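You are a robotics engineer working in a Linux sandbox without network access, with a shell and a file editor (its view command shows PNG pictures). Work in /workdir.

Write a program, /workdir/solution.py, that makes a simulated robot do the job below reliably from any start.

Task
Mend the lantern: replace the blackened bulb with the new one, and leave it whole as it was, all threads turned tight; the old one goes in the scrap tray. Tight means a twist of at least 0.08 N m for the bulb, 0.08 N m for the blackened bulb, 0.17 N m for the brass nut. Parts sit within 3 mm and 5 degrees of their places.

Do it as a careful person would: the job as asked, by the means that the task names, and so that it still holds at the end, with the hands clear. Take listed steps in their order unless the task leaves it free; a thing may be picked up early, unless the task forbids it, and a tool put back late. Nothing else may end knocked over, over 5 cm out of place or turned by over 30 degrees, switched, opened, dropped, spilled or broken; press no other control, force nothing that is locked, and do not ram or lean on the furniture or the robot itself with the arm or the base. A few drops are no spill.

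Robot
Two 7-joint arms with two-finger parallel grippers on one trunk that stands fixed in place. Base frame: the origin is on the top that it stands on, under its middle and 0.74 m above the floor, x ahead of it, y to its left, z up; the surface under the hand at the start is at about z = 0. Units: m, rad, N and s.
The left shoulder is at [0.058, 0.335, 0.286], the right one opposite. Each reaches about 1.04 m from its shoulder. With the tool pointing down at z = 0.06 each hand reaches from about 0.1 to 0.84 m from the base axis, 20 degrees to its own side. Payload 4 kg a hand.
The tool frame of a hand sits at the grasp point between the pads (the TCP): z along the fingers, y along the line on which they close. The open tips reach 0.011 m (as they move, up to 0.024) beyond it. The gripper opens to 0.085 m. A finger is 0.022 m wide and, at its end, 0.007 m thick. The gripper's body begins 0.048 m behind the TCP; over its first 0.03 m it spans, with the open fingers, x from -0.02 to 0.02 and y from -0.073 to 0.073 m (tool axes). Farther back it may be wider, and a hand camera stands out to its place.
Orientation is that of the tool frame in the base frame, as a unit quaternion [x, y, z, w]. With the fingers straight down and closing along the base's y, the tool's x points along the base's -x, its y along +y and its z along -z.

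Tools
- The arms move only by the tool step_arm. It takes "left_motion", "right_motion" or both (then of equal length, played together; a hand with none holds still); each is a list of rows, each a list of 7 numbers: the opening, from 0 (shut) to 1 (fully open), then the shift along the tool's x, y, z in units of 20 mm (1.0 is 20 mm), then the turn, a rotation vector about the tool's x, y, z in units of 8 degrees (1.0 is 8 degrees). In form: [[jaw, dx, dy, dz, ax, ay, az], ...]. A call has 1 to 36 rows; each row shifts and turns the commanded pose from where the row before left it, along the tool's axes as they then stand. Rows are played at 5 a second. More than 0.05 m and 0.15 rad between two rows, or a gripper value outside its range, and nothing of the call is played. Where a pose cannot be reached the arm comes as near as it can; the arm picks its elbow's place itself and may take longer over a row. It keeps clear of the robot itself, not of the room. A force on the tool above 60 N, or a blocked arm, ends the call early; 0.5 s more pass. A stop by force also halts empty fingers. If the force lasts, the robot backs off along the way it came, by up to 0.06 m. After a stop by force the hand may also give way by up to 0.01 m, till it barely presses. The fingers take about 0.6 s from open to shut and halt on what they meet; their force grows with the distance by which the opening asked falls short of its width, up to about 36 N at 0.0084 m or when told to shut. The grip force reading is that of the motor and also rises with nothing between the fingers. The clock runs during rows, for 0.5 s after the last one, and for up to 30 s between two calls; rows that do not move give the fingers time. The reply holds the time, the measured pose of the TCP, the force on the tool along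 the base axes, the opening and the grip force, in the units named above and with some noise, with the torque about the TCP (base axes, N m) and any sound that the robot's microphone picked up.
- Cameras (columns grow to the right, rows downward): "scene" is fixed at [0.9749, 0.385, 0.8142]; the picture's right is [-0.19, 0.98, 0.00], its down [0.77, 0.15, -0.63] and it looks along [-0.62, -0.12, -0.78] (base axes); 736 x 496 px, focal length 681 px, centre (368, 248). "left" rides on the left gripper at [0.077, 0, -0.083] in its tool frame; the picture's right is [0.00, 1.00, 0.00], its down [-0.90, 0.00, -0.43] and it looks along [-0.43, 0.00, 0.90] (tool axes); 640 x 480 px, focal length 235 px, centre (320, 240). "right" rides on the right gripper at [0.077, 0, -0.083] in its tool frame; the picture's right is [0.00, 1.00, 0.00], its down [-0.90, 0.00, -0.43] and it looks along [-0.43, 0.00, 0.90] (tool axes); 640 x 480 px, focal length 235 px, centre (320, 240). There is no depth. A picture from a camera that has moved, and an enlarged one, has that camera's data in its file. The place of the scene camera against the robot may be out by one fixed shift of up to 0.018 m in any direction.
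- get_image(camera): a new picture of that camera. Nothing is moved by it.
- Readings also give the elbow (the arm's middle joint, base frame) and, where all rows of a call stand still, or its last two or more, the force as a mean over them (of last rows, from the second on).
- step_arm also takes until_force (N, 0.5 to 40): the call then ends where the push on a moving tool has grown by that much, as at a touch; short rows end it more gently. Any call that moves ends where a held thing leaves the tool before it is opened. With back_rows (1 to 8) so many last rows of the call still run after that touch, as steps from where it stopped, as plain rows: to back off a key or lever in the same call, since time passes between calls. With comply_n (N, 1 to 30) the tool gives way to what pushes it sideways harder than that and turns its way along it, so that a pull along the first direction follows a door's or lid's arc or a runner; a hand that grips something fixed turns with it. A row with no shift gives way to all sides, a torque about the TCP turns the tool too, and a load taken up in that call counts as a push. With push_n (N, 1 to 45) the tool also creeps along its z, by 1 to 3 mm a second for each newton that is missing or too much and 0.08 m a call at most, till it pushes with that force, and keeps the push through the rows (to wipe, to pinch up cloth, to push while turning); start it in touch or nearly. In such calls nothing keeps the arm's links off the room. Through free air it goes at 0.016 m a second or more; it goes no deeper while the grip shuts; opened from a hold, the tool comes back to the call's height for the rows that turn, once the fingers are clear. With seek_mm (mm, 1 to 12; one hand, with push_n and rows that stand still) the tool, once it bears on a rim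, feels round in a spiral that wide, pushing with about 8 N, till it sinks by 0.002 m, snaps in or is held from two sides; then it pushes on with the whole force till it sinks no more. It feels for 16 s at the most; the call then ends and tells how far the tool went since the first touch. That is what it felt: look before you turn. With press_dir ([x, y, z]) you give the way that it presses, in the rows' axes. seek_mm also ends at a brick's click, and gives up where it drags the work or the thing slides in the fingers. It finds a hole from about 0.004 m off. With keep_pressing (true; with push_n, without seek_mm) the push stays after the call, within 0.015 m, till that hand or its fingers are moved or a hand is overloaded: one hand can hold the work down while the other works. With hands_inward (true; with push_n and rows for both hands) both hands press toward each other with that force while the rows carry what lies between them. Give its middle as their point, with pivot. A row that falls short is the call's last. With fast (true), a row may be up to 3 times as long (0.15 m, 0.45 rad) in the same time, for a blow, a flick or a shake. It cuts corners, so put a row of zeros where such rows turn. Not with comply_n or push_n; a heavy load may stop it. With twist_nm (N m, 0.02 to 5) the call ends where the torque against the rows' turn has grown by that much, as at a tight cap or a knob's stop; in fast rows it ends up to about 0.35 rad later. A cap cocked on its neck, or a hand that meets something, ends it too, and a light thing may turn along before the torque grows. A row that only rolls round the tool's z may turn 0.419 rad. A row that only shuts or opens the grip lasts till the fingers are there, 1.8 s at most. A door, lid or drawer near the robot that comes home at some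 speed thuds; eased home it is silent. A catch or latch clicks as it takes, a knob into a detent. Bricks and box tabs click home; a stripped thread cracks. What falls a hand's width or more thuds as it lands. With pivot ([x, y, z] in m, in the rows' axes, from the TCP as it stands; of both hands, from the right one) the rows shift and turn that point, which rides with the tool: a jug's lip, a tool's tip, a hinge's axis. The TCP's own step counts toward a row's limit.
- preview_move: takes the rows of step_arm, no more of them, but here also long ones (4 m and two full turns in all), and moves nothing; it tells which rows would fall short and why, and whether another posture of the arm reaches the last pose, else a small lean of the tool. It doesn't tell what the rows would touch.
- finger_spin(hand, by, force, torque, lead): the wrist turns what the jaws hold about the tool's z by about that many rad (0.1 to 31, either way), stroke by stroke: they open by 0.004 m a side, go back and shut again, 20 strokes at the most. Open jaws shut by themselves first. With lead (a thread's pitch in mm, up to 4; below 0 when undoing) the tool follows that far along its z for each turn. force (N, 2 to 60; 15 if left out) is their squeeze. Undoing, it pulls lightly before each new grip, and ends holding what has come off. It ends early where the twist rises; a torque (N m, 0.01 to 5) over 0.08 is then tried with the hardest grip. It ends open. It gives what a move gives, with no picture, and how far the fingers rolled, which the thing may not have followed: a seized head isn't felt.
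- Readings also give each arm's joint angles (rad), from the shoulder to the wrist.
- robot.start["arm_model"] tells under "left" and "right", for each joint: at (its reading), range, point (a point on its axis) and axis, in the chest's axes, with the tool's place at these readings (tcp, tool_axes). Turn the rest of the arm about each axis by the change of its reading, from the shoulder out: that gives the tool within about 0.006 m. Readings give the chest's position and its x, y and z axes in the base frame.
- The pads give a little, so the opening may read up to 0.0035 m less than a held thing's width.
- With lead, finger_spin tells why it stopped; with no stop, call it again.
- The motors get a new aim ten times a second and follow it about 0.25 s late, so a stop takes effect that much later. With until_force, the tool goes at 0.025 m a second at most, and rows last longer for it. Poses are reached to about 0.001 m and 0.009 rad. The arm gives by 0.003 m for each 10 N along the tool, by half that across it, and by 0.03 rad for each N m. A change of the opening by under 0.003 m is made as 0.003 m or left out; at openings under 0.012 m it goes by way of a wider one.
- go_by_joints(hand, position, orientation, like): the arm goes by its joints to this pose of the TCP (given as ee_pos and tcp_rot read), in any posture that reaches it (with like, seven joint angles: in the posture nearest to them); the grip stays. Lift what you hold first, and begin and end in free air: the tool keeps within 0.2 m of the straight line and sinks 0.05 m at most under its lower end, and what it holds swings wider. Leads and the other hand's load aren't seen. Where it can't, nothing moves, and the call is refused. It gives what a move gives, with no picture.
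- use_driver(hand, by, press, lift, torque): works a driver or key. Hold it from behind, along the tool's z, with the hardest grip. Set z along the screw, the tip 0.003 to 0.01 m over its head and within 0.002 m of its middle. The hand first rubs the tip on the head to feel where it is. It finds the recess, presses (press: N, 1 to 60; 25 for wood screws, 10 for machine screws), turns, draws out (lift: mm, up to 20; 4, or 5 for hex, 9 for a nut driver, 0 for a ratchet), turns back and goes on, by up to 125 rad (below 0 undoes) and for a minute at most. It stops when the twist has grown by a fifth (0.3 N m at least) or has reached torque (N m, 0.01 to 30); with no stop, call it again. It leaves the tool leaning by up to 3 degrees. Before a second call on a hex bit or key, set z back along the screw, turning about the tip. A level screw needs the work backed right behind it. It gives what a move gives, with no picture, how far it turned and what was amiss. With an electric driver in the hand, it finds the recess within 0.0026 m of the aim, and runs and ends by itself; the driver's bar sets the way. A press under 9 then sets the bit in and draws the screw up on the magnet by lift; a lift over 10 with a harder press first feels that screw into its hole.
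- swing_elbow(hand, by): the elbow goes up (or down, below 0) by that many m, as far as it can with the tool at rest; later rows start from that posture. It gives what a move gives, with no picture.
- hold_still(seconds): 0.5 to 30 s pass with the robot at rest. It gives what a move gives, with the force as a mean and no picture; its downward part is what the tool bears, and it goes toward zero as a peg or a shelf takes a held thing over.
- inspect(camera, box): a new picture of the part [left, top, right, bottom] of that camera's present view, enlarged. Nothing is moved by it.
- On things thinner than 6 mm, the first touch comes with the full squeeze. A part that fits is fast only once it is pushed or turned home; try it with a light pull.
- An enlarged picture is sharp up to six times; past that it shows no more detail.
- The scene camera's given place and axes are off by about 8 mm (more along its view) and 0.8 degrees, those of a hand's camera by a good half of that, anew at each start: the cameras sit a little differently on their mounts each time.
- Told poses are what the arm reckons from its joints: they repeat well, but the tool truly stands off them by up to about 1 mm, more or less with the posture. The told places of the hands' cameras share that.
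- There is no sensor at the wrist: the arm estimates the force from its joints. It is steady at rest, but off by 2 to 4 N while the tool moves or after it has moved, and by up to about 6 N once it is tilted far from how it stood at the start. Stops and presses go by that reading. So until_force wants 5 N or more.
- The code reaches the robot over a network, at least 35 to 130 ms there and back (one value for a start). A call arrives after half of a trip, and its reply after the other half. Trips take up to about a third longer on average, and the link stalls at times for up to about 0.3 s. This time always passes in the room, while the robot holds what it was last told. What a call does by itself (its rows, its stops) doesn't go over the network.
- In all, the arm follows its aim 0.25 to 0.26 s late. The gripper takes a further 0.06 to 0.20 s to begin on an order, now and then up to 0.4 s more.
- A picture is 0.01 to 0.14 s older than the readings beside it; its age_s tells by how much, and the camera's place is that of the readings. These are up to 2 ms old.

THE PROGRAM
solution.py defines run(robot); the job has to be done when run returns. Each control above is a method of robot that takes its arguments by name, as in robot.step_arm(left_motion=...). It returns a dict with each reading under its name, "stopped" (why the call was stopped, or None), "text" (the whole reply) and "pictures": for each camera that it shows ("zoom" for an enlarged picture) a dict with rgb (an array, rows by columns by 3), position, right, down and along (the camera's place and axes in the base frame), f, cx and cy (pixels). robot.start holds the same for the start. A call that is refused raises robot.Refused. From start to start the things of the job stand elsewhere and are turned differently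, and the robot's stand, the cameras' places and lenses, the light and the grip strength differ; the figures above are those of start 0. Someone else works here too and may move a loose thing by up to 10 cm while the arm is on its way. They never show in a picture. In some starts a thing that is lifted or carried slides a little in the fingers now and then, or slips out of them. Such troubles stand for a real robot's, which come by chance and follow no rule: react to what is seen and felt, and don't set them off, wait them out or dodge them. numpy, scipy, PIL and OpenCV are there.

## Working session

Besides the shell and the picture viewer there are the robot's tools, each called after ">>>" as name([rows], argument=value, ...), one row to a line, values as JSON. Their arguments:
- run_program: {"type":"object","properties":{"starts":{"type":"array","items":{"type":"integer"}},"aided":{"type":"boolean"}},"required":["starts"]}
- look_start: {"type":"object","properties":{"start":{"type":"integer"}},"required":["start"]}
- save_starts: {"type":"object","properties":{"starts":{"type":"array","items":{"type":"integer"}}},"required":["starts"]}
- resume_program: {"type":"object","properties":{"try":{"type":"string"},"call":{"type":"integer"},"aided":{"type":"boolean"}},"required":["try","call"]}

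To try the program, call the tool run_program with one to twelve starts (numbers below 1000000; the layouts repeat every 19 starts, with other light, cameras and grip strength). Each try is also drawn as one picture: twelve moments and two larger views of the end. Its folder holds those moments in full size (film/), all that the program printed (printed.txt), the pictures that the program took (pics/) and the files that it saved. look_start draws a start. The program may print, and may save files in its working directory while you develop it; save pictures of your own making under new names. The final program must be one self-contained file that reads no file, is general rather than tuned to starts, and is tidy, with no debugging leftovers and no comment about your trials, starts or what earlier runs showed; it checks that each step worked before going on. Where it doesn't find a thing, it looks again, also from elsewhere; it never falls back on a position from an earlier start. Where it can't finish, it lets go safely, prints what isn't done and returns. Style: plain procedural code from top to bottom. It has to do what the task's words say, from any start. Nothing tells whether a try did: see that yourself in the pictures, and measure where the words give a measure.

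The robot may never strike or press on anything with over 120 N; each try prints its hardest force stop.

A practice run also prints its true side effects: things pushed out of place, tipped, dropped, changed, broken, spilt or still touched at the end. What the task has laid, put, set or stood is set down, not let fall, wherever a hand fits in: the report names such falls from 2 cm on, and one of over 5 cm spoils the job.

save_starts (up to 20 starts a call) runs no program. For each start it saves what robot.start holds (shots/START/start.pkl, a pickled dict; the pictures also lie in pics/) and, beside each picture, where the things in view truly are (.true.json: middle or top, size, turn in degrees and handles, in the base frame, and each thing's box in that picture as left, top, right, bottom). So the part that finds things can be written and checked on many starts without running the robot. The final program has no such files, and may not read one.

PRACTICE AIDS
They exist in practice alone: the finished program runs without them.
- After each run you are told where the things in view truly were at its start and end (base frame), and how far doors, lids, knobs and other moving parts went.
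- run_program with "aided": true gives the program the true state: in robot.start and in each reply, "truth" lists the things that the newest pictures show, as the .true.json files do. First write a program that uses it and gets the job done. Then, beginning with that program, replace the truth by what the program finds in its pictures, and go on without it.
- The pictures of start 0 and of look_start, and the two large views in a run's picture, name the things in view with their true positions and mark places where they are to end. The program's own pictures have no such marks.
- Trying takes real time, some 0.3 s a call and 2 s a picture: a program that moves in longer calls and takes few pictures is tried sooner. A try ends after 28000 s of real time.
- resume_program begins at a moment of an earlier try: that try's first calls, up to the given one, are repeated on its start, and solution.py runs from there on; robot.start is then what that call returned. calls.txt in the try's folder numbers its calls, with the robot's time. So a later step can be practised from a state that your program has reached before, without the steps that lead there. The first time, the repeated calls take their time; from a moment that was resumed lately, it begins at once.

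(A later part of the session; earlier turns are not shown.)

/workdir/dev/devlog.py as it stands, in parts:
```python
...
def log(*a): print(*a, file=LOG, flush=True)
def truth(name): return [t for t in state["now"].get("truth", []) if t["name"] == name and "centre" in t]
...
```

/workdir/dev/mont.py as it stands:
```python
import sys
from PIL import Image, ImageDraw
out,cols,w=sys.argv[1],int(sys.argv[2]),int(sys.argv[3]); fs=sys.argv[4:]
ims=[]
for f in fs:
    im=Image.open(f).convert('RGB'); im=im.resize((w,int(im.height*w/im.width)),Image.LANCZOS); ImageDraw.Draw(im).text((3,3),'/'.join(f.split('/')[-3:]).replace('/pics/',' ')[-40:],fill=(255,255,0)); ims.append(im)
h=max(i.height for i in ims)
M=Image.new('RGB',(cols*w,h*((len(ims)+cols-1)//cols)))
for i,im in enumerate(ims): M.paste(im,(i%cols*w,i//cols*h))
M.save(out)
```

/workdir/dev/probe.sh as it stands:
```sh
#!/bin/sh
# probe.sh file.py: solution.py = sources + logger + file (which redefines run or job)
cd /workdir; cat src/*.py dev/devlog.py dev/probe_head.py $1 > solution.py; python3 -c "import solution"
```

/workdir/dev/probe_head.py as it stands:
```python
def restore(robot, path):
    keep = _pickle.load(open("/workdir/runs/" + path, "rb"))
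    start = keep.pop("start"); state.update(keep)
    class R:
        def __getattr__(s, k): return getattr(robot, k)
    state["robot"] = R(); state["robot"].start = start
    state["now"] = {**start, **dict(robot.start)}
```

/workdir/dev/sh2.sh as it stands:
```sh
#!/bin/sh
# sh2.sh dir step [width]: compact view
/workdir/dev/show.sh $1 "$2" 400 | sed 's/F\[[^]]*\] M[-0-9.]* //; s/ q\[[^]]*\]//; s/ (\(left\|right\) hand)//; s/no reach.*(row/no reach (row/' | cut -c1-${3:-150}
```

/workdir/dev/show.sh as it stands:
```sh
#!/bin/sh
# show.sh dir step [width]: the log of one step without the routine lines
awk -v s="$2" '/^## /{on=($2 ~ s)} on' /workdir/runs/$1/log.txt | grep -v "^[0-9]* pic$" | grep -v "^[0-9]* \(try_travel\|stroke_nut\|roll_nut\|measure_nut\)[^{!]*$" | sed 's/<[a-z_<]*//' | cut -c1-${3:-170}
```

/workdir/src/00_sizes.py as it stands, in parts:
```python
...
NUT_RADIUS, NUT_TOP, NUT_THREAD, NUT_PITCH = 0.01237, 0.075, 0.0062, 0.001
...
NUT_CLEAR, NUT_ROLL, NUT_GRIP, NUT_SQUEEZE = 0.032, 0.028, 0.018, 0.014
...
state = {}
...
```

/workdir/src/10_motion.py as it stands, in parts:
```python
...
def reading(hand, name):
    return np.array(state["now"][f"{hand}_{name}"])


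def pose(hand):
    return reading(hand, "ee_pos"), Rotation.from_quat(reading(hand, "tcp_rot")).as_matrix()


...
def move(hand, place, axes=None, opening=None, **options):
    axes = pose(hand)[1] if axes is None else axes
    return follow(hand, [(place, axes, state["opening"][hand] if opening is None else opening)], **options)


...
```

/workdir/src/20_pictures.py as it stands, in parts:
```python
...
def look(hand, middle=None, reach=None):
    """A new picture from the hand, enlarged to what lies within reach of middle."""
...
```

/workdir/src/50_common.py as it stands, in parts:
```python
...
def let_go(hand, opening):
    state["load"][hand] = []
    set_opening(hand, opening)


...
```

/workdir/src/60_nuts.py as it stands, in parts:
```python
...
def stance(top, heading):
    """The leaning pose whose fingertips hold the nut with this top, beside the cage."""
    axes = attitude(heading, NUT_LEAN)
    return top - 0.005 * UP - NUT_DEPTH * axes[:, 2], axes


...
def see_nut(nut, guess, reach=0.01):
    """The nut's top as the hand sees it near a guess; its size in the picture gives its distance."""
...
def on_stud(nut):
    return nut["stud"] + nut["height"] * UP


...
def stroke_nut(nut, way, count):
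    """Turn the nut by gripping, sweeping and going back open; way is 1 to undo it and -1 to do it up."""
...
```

```bash
cd /workdir && tail -50 runs/037_start161/calls.txt | tr '\n' ';'; echo; ls runs/037_start161/pics/*.png | tail -8; python3 dev/mont.py /tmp/m161.png 3 520 $(ls runs/037_start161/pics/*.png | tail -6)
```

```text
423 952.0 s step_arm;424 952.1 s inspect;425 953.1 s step_arm;426 953.2 s preview_move;427 956.2 s step_arm;428 957.0 s step_arm;429 957.1 s inspect;430 957.6 s preview_move;431 958.4 s step_arm;432 959.8 s step_arm;433 959.9 s inspect;434 960.8 s preview_move;435 962.6 s step_arm;436 963.4 s step_arm;437 963.5 s inspect;438 964.0 s preview_move;439 964.8 s step_arm;440 965.6 s step_arm;441 966.4 s step_arm;442 966.5 s inspect;443 966.9 s preview_move;444 967.7 s step_arm;445 969.2 s step_arm;446 969.3 s inspect;447 970.1 s preview_move;448 972.3 s step_arm;449 973.8 s step_arm;450 973.9 s inspect;451 974.5 s preview_move;452 975.3 s step_arm;453 976.1 s step_arm;454 976.9 s step_arm;455 977.0 s inspect;456 977.4 s preview_move;457 978.2 s step_arm;458 980.0 s step_arm;459 980.1 s inspect;460 981.5 s preview_move;461 983.5 s step_arm;462 984.3 s step_arm;463 984.4 s inspect;464 984.8 s preview_move;465 985.6 s step_arm;466 988.2 s step_arm;467 989.0 s step_arm;468 989.1 s inspect;469 990.6 s step_arm;470 990.7 s preview_move;471 991.5 s step_arm;472 994.1 s step_arm;
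runs/037_start161/pics/487_zoom.png
runs/037_start161/pics/492_zoom.png
runs/037_start161/pics/496_zoom.png
runs/037_start161/pics/500_zoom.png
runs/037_start161/pics/505_zoom.png
runs/037_start161/pics/509_zoom.png
runs/037_start161/pics/514_zoom.png
runs/037_start161/pics/519_zoom.png
```

View /tmp/m161.png

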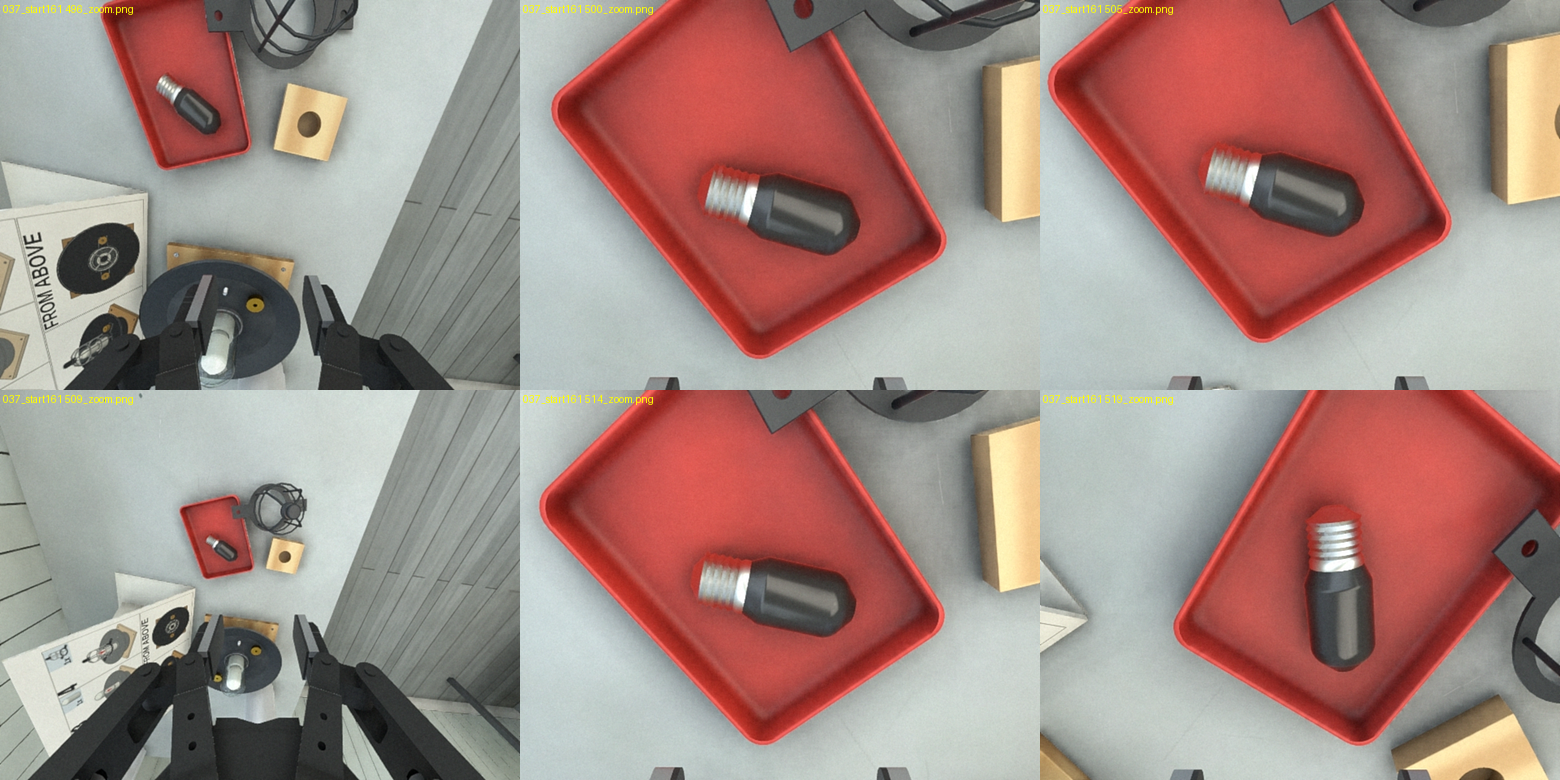

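```bash
cd /workdir && cat dev/probe_head.py; ls runs/038_start159/*.pkl; dev/sh2.sh 038_start159 put_back_nut 170 | head -48
```

```text
def restore(robot, path):
    keep = _pickle.load(open("/workdir/runs/" + path, "rb"))
    start = keep.pop("start"); state.update(keep)
    class R:
        def __getattr__(s, k): return getattr(robot, k)
    state["robot"] = R(); state["robot"].start = start
    state["now"] = {**start, **dict(robot.start)}
runs/038_start159/state_000_prepare.pkl
runs/038_start159/state_035_take_off_nut.pkl
runs/038_start159/state_131_take_off_nut.pkl
runs/038_start159/state_191_take_off_cage.pkl
runs/038_start159/state_208_take_off_globe.pkl
runs/038_start159/state_223_scrap_old_bulb.pkl
runs/038_start159/state_279_fit_new_bulb.pkl
runs/038_start159/state_347_put_back_globe.pkl
runs/038_start159/state_360_put_back_globe.pkl
runs/038_start159/state_395_put_back_cage.pkl
runs/038_start159/state_422_put_back_nut.pkl
runs/038_start159/state_493_put_back_nut.pkl
## put_back_nut at call 422 t942
423 set_opening r t943 246.7 -390.1 243.2 y-135 l0 w31.7/0 e-10
  = see_nut ([ 0.2549 -0.4614  0.0721], [ 0.255  -0.4615  0.0718], 0.01238)
  = find [ 0.2549 -0.4614  0.0721]
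428 close_in r t948 257.4 -465.7 109.8 y-63 l15 w31.7/0 e6
429 close_in r t950 257.4 -465.9 85.4 y-63 l15 w31.7/0 e5
430 set_opening r t951 257.4 -465.9 85.5 y-63 l15 w24.4/40 e5 {nut1 [ 255 -462   64] y112 t0 hand[-1.2 -0.3 21.9]}
431 carry_nut r t954 294.2 -440.5 101.2 y-87 l15 w24.4/40 e2 {nut1 [ 294 -436   80] y87 t1 hand[-1.1 -0.2 21.6]}
  = see_nut ([ 0.2936 -0.4357  0.0877], [ 0.2936 -0.4356  0.0879], 0.01233)
433 move_exactly r t955 294.3 -440.4 99.9 y-88 l15 w24.4/40 e2 {nut1 [ 294 -436   78] y87 t0 hand[-1.3 -0.  22.3]}
434 move_exactly r t955 295.5 -440.6 101.0 y-87 l15 w24.4/40 e2 {nut1 [ 295 -436   79] y87 t0 hand[-1.3 -0.2 22.4]}
435 move_exactly r t956 293.9 -439.3 100.9 y-87 l15 w24.4/39 e2 {nut1 [ 293 -435   79] y87 t0 hand[-1.4 -0.6 22.3]}
436 feel_down r t958 294.3 -439.7 94.8 y-87 l15 w23.9/39 e2 !row 5: force {nut1 [ 294 -436   73] y89 t0 hand[-2.  -0.1 22. ]}
  = see_nut ([ 0.2936 -0.4353  0.0811], [ 0.2936 -0.4353  0.0812], 0.01234)
438 set_opening r t959 294.3 -439.7 94.8 y-87 l15 w32.0/0 e2
440 stroke_nut r t970 296.7 -440.1 95.2 y-62 l15 w32.5/0 e-0 {nut1 [ 294 -436   73] y-3 t0 hand[-1.1 -0.7 22.7]}
442 stroke_nut r t981 295.9 -439.4 94.1 y-62 l15 w31.7/0 e-0 {nut1 [ 294 -436   72] y-99 t0 hand[-1.9 -0.1 22.4]}
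444 stroke_nut r t992 295.7 -439.3 94.1 y-62 l15 w32.0/0 e0 {nut1 [ 294 -436   72] y166 t0 hand[-2.   0.  22.3]}
  = see_nut ([ 0.2938 -0.4353  0.0799], [ 0.2938 -0.4347  0.0812], 0.01221)
  = measure_nut 0.00491
449 roll_nut r t1002 298.5 -448.3 93.1 y-71 l15 w28.1/0 e1 {nut1 [ 294 -436   71] y-111 t0 hand[ 6.9 -0.2 24.7]}
451 roll_nut r t1009 298.6 -448.7 93.5 y-71 l15 w28.1/0 e1 {nut1 [ 294 -436   71] y-37 t0 hand[ 7.2 -0.2 25.2]}
453 roll_nut r t1017 298.7 -448.7 93.3 y-71 l15 w28.1/0 e0 {nut1 [ 294 -436   70] y58 t0 hand[ 7.  -0.2 26. ]}
455 roll_nut r t1024 298.7 -448.8 93.4 y-71 l15 w28.1/0 e0 {nut1 [ 294 -436   69] y167 t0 hand[ 6.8 -0.2 27.1]}
457 roll_nut r t1032 298.3 -447.7 93.0 y-71 l15 w28.1/0 e0 {nut1 [ 294 -436   68] y-100 t0 hand[ 5.5 -0.2 27.4]}
459 roll_nut r t1040 298.0 -448.9 94.0 y-70 l15 w28.1/0 e0 {nut1 [ 294 -436   68] y-14 t0 hand[ 6.4  0.5 28.6]}
461 roll_nut r t1047 298.8 -448.9 92.5 y-71 l15 w28.1/0 e0 {nut1 [ 294 -436   67] y96 t0 hand[ 6.6 -0.2 28.2]}
463 roll_nut r t1050 298.3 -448.0 93.4 y-70 l15 w28.1/0 e1 {nut1 [ 294 -436   67] y95 t0 hand[ 5.4 -0.  28.8]}
  = see_nut ([ 0.2937 -0.4354  0.0753], [ 0.2936 -0.4334  0.0799], 0.01187)
  = measure_nut 0.00028
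467 tighten_nut r t1054 296.6 -439.2 88.8 y-55 l15 w32.0/0 e-2
468 tighten_nut r t1056 296.1 -440.0 89.0 y-64 l15 w24.4/39 e-1 !row 4: the torque grew by the amount asked {nut1 [ 294 -436   67] y86 t0 hand[-1.4 -0.2 22.4]}
469 tighten_nut r t1057 294.4 -440.1 88.8 y-87 l15 w24.7/41 e-0 {nut1 [ 294 -436   67] y75 t0 hand[-1.8 -0.3 22.1]}
470 set_opening r t1058 294.5 -441.0 88.6 y-87 l15 w31.7/0 e-0
471 tighten_nut r t1059 296.6 -439.0 89.4 y-55 l15 w31.7/0 e-2
472 tighten_nut r t1061 296.4 -438.8 89.3 y-57 l15 w24.7/41 e-2 !row 3: the torque grew by the amount asked {nut1 [ 294 -436   67] y77 t0 hand[-2.3 -0.4 22.5]}
473 tighten_nut r t1062 294.4 -439.5 88.9 y-86 l15 w24.7/42 e-0 {nut1 [ 294 -436   67] y72 t0 hand[-2.2 -0.1 22.1]}
474 set_opening r t1063 294.3 -439.5 88.9 y-87 l15 w31.7/0 e-0 {nut1 [ 294 -436   67] y71 t0 hand[-2.4 -0.  22.1]}
475 tighten_nut r t1064 296.3 -439.9 89.8 y-55 l15 w31.7/0 e-3
476 tighten_nut r t1066 296.9 -439.5 89.5 y-56 l15 w24.7/42 e-3 !row 3: the torque grew by the amount asked {nut1 [ 294 -436   67] y72 t0 hand[-1.5 -0.4 22.9]}
477 tighten_nut r t1067 294.6 -440.2 89.3 y-86 l15 w24.7/42 e-1 {nut1 [ 294 -436   67] y71 t0 hand[-1.6 -0.3 22.6]}
478 set_opening r t1069 294.6 -440.2 89.3 y-87 l15 w31.7/0 e-1
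479 tighten_nut r t1070 296.7 -439.4 89.2 y-55 l15 w31.7/0 e-3
480 tighten_nut r t1072 296.7 -439.3 89.1 y-58 l15 w24.7/42 e-3 !row 4: the torque grew by the amount asked
481 tighten_nut r t1073 294.4 -440.2 88.7 y-86 l15 w24.7/42 e-1 {nut1 [ 294 -436   67] y70 t0 hand[-1.6 -0.2 22. ]}
482 set_opening r t1075 294.3 -440.3 88.7 y-87 l15 w31.7/0 e-1
483 tighten_nut r t1076 296.4 -439.6 89.3 y-56 l15 w31.7/0 e-3
484 tighten_nut r t1078 296.7 -439.2 89.3 y-56 l15 w24.7/42 e-3 !row 3: the torque grew by the amount asked
```

```bash
cd /workdir && cat > /tmp/p159.py <<'E'

def run(robot):
    restore(robot, "038_start159/state_422_put_back_nut.pkl")
    nut = state["nuts"][1]; hand = nut["hand"]; nut["height"] = NUT_THREAD
    state["opening"][hand] = NUT_CLEAR
    log(robot.start["text"]); log([t for t in robot.start.get("truth", []) if "nut" in t["name"]])
    look(hand, on_stud(nut), 0.03); log(truth("brass nut"))
    for i in range(8):
        stroke_nut(nut, -1, 1)
        look(hand, on_stud(nut), 0.03); log(truth("brass nut"))
E
dev/probe.sh /tmp/p159.py
```

```text
(no output)
```

>>> resume_program(try="037_start159", call=421, aided=true)

```text
start 159: the program ran to its end; ended at 990 s after 25 calls; force stops 0; side effects: none; picture: runs/039_start159/film.png
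truly, at the start (base frame, m): glass globe middle [0.247, -0.389, 0.103], turned -45.0 degrees; wire cage middle [0.247, -0.389, 0.12], turned -45.0 degrees; bulb middle [0.229, -0.595, 0.016], turned 74.0 degrees; brass nut middle [0.201, -0.342, 0.067], turned -45.0 degrees; brass nut middle [0.294, -0.436, 0.067], turned -45.0 degrees; blackened bulb middle [0.247, -0.389, 0.098], turned -45.0 degrees; scrap tray top [0.523, -0.555, 0.004], turned 142.0 degrees; bulb block middle [0.392, -0.625, 0.012], turned -27.0 degrees; scrap tray middle [0.523, -0.555, 0.015], turned -38.0 degrees; leaflet middle [0.477, -0.215, 0.133], turned -53.0 degrees
truly, at the end (base frame, m): glass globe middle [0.247, -0.388, 0.103], turned -45.0 degrees; wire cage middle [0.248, -0.388, 0.12], turned -45.0 degrees; bulb middle [0.247, -0.389, 0.098], turned -87.0 degrees; brass nut middle [0.238, -0.315, 0.064], turned 10.0 degrees; brass nut middle [0.289, -0.403, 0.068], turned -78.0 degrees; blackened bulb middle [0.519, -0.551, 0.021], turned 113.0 degrees; scrap tray top [0.523, -0.555, 0.004], turned 142.0 degrees; bulb block middle [0.392, -0.625, 0.012], turned -27.0 degrees; scrap tray middle [0.523, -0.555, 0.015], turned -38.0 degrees; leaflet middle [0.477, -0.215, 0.133], turned -53.0 degrees
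```

```bash
cd /workdir && cut -c1-420 runs/039_start159/log.txt | head -36; ls runs/039_start159/pics | head; python3 dev/mont.py /tmp/m.png 3 480 $(ls runs/039_start159/pics/*zoom.png | head -3)
```

```text
clock: 959.7
left_ee_pos: [0.3024, 0.1179, 0.3808]
left_tcp_rot: [0.935, -0.356, 0.0, -0.003]
left_force: [0.2, -2.1, 1.6]
left_moment: [0.29, 0.01, -0.15]
left_gripper_width: 0.032
left_finger_force: 0.1
left_joint angles: [0.998, 0.012, 0.284, 1.611, 0.002, 1.52, 0.014]
left_elbow: [0.069, 0.327, 0.707]
right_ee_pos: [0.2959, -0.4399, 0.0942]
right_tcp_rot: [0.511, 0.849, 0.07, -0.113]
right_force: [-1.5, -1.5, -2.0]
right_moment: [0.49, -0.19, 0.02]
right_gripper_width: 0.0317
right_finger_force: 0.1
right_joint angles: [-0.586, 0.431, 0.005, 2.204, -0.19, 0.749, 2.806]
right_elbow: [0.2039, -0.432, 0.6682]
right joints allow a turn about the tool's z of: [6.283, -2.094]
chest position: [-0.0, 0.0, 0.2859]
chest axes: [[1.0, 0.0, 0.0], [0.0, 1.0, 0.0], [0.0, 0.0, 1.0]]
[{'name': 'brass nut', 'centre': [0.238, -0.315, 0.064], 'size': [0.025, 0.024, 0.016], 'yaw': 10.0, 'tilt': 0, 'foot_top_z': [0.056, 0.072]}, {'name': 'brass nut', 'centre': [0.289, -0.403, 0.068], 'size': [0.025, 0.024, 0.016], 'yaw': -78.0, 'tilt': 167, 'foot_top_z': [0.057, 0.079]}]
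423 pic
[{'name': 'brass nut', 'centre': [0.238, -0.315, 0.064], 'size': [0.025, 0.024, 0.016], 'yaw': 10.0, 'tilt': 0, 'foot_top_z': [0.056, 0.072]}, {'name': 'brass nut', 'centre': [0.289, -0.403, 0.068], 'size': [0.025, 0.024, 0.016], 'yaw': -78.0, 'tilt': 167, 'foot_top_z': [0.057, 0.079]}]
424 stroke_nut<_run_code r t961 295.6 -440.0 94.5 y-62 l15 F[-2 -1 -2] M-0.02 w31.7/0 e-1
425 stroke_nut<_run_code<_run_module_as_main r t964 296.5 -439.5 95.2 y-62 l15 F[1 0 0] M0.04 w31.7/0 e-1
426 pic
[{'name': 'brass nut', 'centre': [0.238, -0.315, 0.064], 'size': [0.025, 0.024, 0.016], 'yaw': 10.0, 'tilt': 0, 'foot_top_z': [0.056, 0.072]}, {'name': 'brass nut', 'centre': [0.289, -0.403, 0.068], 'size': [0.025, 0.024, 0.016], 'yaw': -78.0, 'tilt': 167, 'foot_top_z': [0.057, 0.079]}]
427 stroke_nut<_run_code r t964 296.4 -439.6 94.2 y-62 l15 F[ 1  0 -1] M0.02 w31.7/0 e-1
428 stroke_nut<_run_code<_run_module_as_main r t967 295.8 -440.1 93.9 y-62 l15 F[ 0  0 -1] M0.17 w31.7/0 e-1
429 pic
[{'name': 'brass nut', 'centre': [0.238, -0.315, 0.064], 'size': [0.025, 0.024, 0.016], 'yaw': 10.0, 'tilt': 0, 'foot_top_z': [0.056, 0.072]}, {'name': 'brass nut', 'centre': [0.289, -0.403, 0.068], 'size': [0.025, 0.024, 0.016], 'yaw': -78.0, 'tilt': 167, 'foot_top_z': [0.057, 0.079]}]
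430 stroke_nut<_run_code r t968 296.4 -439.9 94.9 y-62 l15 F[ 1  1 -2] M0.05 w31.7/0 e-1
431 stroke_nut<_run_code<_run_module_as_main r t971 296.4 -439.7 95.2 y-62 l15 F[ 2 -3  0] M0.10 w31.7/0 e-1
432 pic
[{'name': 'brass nut', 'centre': [0.238, -0.315, 0.064], 'size': [0.025, 0.024, 0.016], 'yaw': 10.0, 'tilt': 0, 'foot_top_z': [0.056, 0.072]}, {'name': 'brass nut', 'centre': [0.289, -0.403, 0.068], 'size': [0.025, 0.024, 0.016], 'yaw': -78.0, 'tilt': 167, 'foot_top_z': [0.057, 0.079]}]
433 stroke_nut<_run_code r t972 296.4 -439.7 94.1 y-62 l15 F[ 1 -3  1] M0.01 w31.7/0 e-1
473_zoom.json
473_zoom.png
476_zoom.json
476_zoom.png
479_zoom.json
479_zoom.png
482_zoom.json
482_zoom.png
485_zoom.json
485_zoom.png
```

View /tmp/m.png

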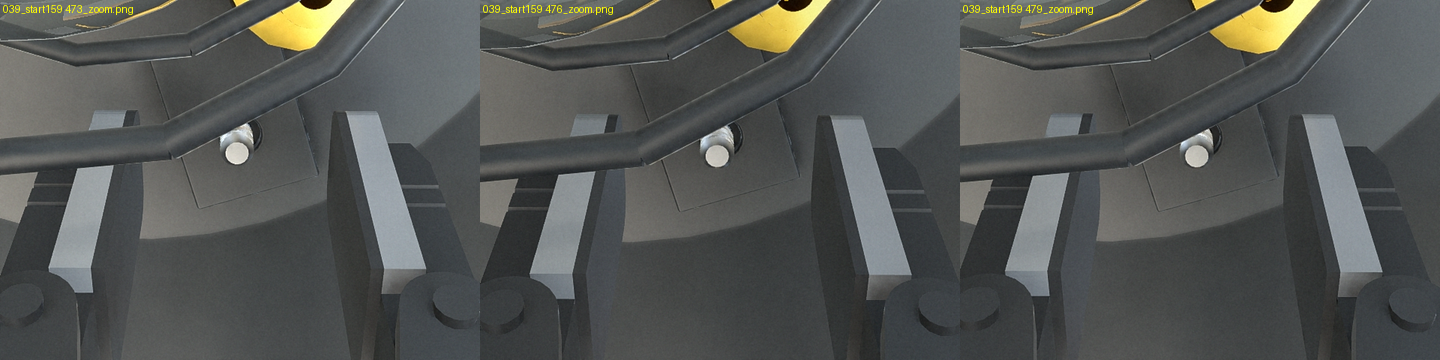

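```bash
cd /workdir && cat > /tmp/p159.py <<'E'

def run(robot):
    restore(robot, "038_start159/state_422_put_back_nut.pkl")
    nut = state["nuts"][1]; hand = nut["hand"]; nut["height"] = NUT_THREAD
    state["opening"][hand] = NUT_SQUEEZE
    def show():
        log(pose(hand)[0], reading(hand, "force"), reading(hand, "gripper_width"))
        try: see_nut(nut, on_stud(nut))
        except Trouble: pass
        log([(t["centre"], t["yaw"], t["tilt"]) for t in truth("brass nut")])
    log(on_stud(nut))
    show()
    let_go(hand, NUT_CLEAR); show()
    headings = np.linspace(*sorted((nut["near"], nut["far"]))[::-1], 4)
    sweep = [stance(on_stud(nut), heading) for heading in headings]
    move(hand, *sweep[0], NUT_CLEAR); show()
    for i in range(2):
        for each in sweep:
            move(hand, *each, NUT_GRIP); show()
        for each in sweep[::-1]:
            move(hand, *each, NUT_CLEAR); show()
E
dev/probe.sh /tmp/p159.py
```

```text
(no output)
```

>>> resume_program(try="037_start159", call=418, aided=true)

```text
start 159: the program ran to its end; ended at 970 s after 55 calls; force stops 0; side effects: none; picture: runs/040_start159/film.png
truly, at the start (base frame, m): glass globe middle [0.247, -0.389, 0.103], turned -45.0 degrees; wire cage middle [0.247, -0.389, 0.12], turned -45.0 degrees; bulb middle [0.229, -0.595, 0.016], turned 74.0 degrees; brass nut middle [0.201, -0.342, 0.067], turned -45.0 degrees; brass nut middle [0.294, -0.436, 0.067], turned -45.0 degrees; blackened bulb middle [0.247, -0.389, 0.098], turned -45.0 degrees; scrap tray top [0.523, -0.555, 0.004], turned 142.0 degrees; bulb block middle [0.392, -0.625, 0.012], turned -27.0 degrees; scrap tray middle [0.523, -0.555, 0.015], turned -38.0 degrees; leaflet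 middle [0.477, -0.215, 0.133], turned -53.0 degrees
truly, at the end (base frame, m): glass globe middle [0.247, -0.388, 0.103], turned -45.0 degrees; wire cage middle [0.248, -0.388, 0.12], turned -45.0 degrees; bulb middle [0.247, -0.389, 0.098], turned -87.0 degrees; brass nut middle [0.238, -0.315, 0.064], turned 10.0 degrees; brass nut middle [0.201, -0.456, 0.066], turned -75.0 degrees; blackened bulb middle [0.519, -0.551, 0.021], turned 113.0 degrees; scrap tray top [0.523, -0.555, 0.004], turned 142.0 degrees; bulb block middle [0.392, -0.625, 0.012], turned -27.0 degrees; scrap tray middle [0.523, -0.555, 0.015], turned -38.0 degrees; leaflet middle [0.477, -0.215, 0.133], turned -53.0 degrees
```

```bash
cd /workdir; d=$(ls -d runs/*_start159 | tail -1); grep -v " pic" $d/log.txt | cut -c1-200 | head -40;  python3 dev/mont.py /tmp/m.png 4 400 $(ls $d/pics/*zoom.png | head -8)
```

```text
[ 0.294  -0.4353  0.0812]
[ 0.2936 -0.4396  0.0976] [-1.6  0.3 -1.4] 0.0247
  = see_nut ([ 0.2934 -0.4361  0.0805], [ 0.2934 -0.4358  0.0812], 0.01228)
[([0.238, -0.315, 0.064], 10.0, 0), ([0.294, -0.435, 0.075], 106.0, 5)]
424 set_opening<let_go r t948 293.6 -439.6 97.6 y-87 l15 F[-1  0 -2] M0.04 w31.7/0 e1 {nut1 [ 200 -454   66] y-78 t46 hand[-18.1 -94.3  27.3]}
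[ 0.2936 -0.4396  0.0976] [-1.3  0.5 -1.8] 0.0317
  RAISE see_nut Slipped('a nut is not where it should be')
[([0.238, -0.315, 0.064], 10.0, 0), ([0.201, -0.456, 0.066], -75.0, 44)]
427 _run_code<_run_module_as_main r t950 295.2 -439.2 94.6 y-62 l15 F[ 0 -2 -2] M0.06 w31.7/0 e-1 {nut1 [ 201 -456   66] y-75 t43 hand[ 20.7 -91.3  34.7]}
[ 0.2952 -0.4392  0.0946] [ 0.1 -1.5 -2.2] 0.0317
  RAISE see_nut Slipped('a nut is not where it should be')
[([0.238, -0.315, 0.064], 10.0, 0), ([0.201, -0.456, 0.066], -75.0, 43)]
430 _run_code<_run_module_as_main r t951 296.6 -440.0 94.6 y-62 l15 F[ 1 -2 -2] M0.07 w17.7/0 e-1
[ 0.2966 -0.44    0.0946] [ 0.9 -1.5 -2.5] 0.0177
  RAISE see_nut Slipped('a nut is not where it should be')
[([0.238, -0.315, 0.064], 10.0, 0), ([0.201, -0.456, 0.066], -75.0, 43)]
433 _run_code<_run_module_as_main r t953 295.1 -440.2 94.5 y-71 l15 F[ 1 -2  1] M0.03 w17.7/0 e-0
[ 0.2951 -0.4402  0.0945] [ 0.7 -1.9  0.6] 0.0177
  RAISE see_nut Slipped('a nut is not where it should be')
[([0.238, -0.315, 0.064], 10.0, 0), ([0.201, -0.456, 0.066], -75.0, 43)]
436 _run_code<_run_module_as_main r t954 294.9 -440.1 94.1 y-79 l15 F[ 0 -1 -1] M0.04 w17.7/0 e-0
[ 0.2949 -0.4401  0.0941] [-0.3 -1.3 -0.6] 0.0177
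  RAISE see_nut Slipped('a nut is not where it should be')
[([0.238, -0.315, 0.064], 10.0, 0), ([0.201, -0.456, 0.066], -75.0, 43)]
439 _run_code<_run_module_as_main r t955 294.3 -440.3 94.9 y-88 l15 F[-3 -1 -1] M-0.05 w17.7/0 e0
[ 0.2943 -0.4403  0.0949] [-2.8 -1.4 -1.4] 0.0177
  RAISE see_nut Slipped('a nut is not where it should be')
[([0.238, -0.315, 0.064], 10.0, 0), ([0.201, -0.456, 0.066], -75.0, 43)]
442 _run_code<_run_module_as_main r t956 294.3 -440.2 95.0 y-87 l15 F[-3 -1 -1] M-0.04 w31.7/0 e0
[ 0.2943 -0.4402  0.095 ] [-2.8 -1.4 -1.3] 0.0317
  RAISE see_nut Slipped('a nut is not where it should be')
[([0.238, -0.315, 0.064], 10.0, 0), ([0.201, -0.456, 0.066], -75.0, 43)]
445 _run_code<_run_module_as_main r t957 294.9 -439.3 93.8 y-78 l15 F[-1  0 -2] M-0.01 w31.7/0 e-0
[ 0.2949 -0.4393  0.0938] [-1.2  0.  -1.7] 0.0317
  RAISE see_nut Slipped('a nut is not where it should be')
[([0.238, -0.315, 0.064], 10.0, 0), ([0.201, -0.456, 0.066], -75.0, 43)]
448 _run_code<_run_module_as_main r t958 296.1 -440.3 95.0 y-71 l15 F[ 0 -1 -2] M0.02 w31.7/0 e-0
[ 0.2961 -0.4403  0.095 ] [-0.3 -0.6 -2.2] 0.0317
  RAISE see_nut Slipped('a nut is not where it should be')
[([0.238, -0.315, 0.064], 10.0, 0), ([0.201, -0.456, 0.066], -75.0, 43)]
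```

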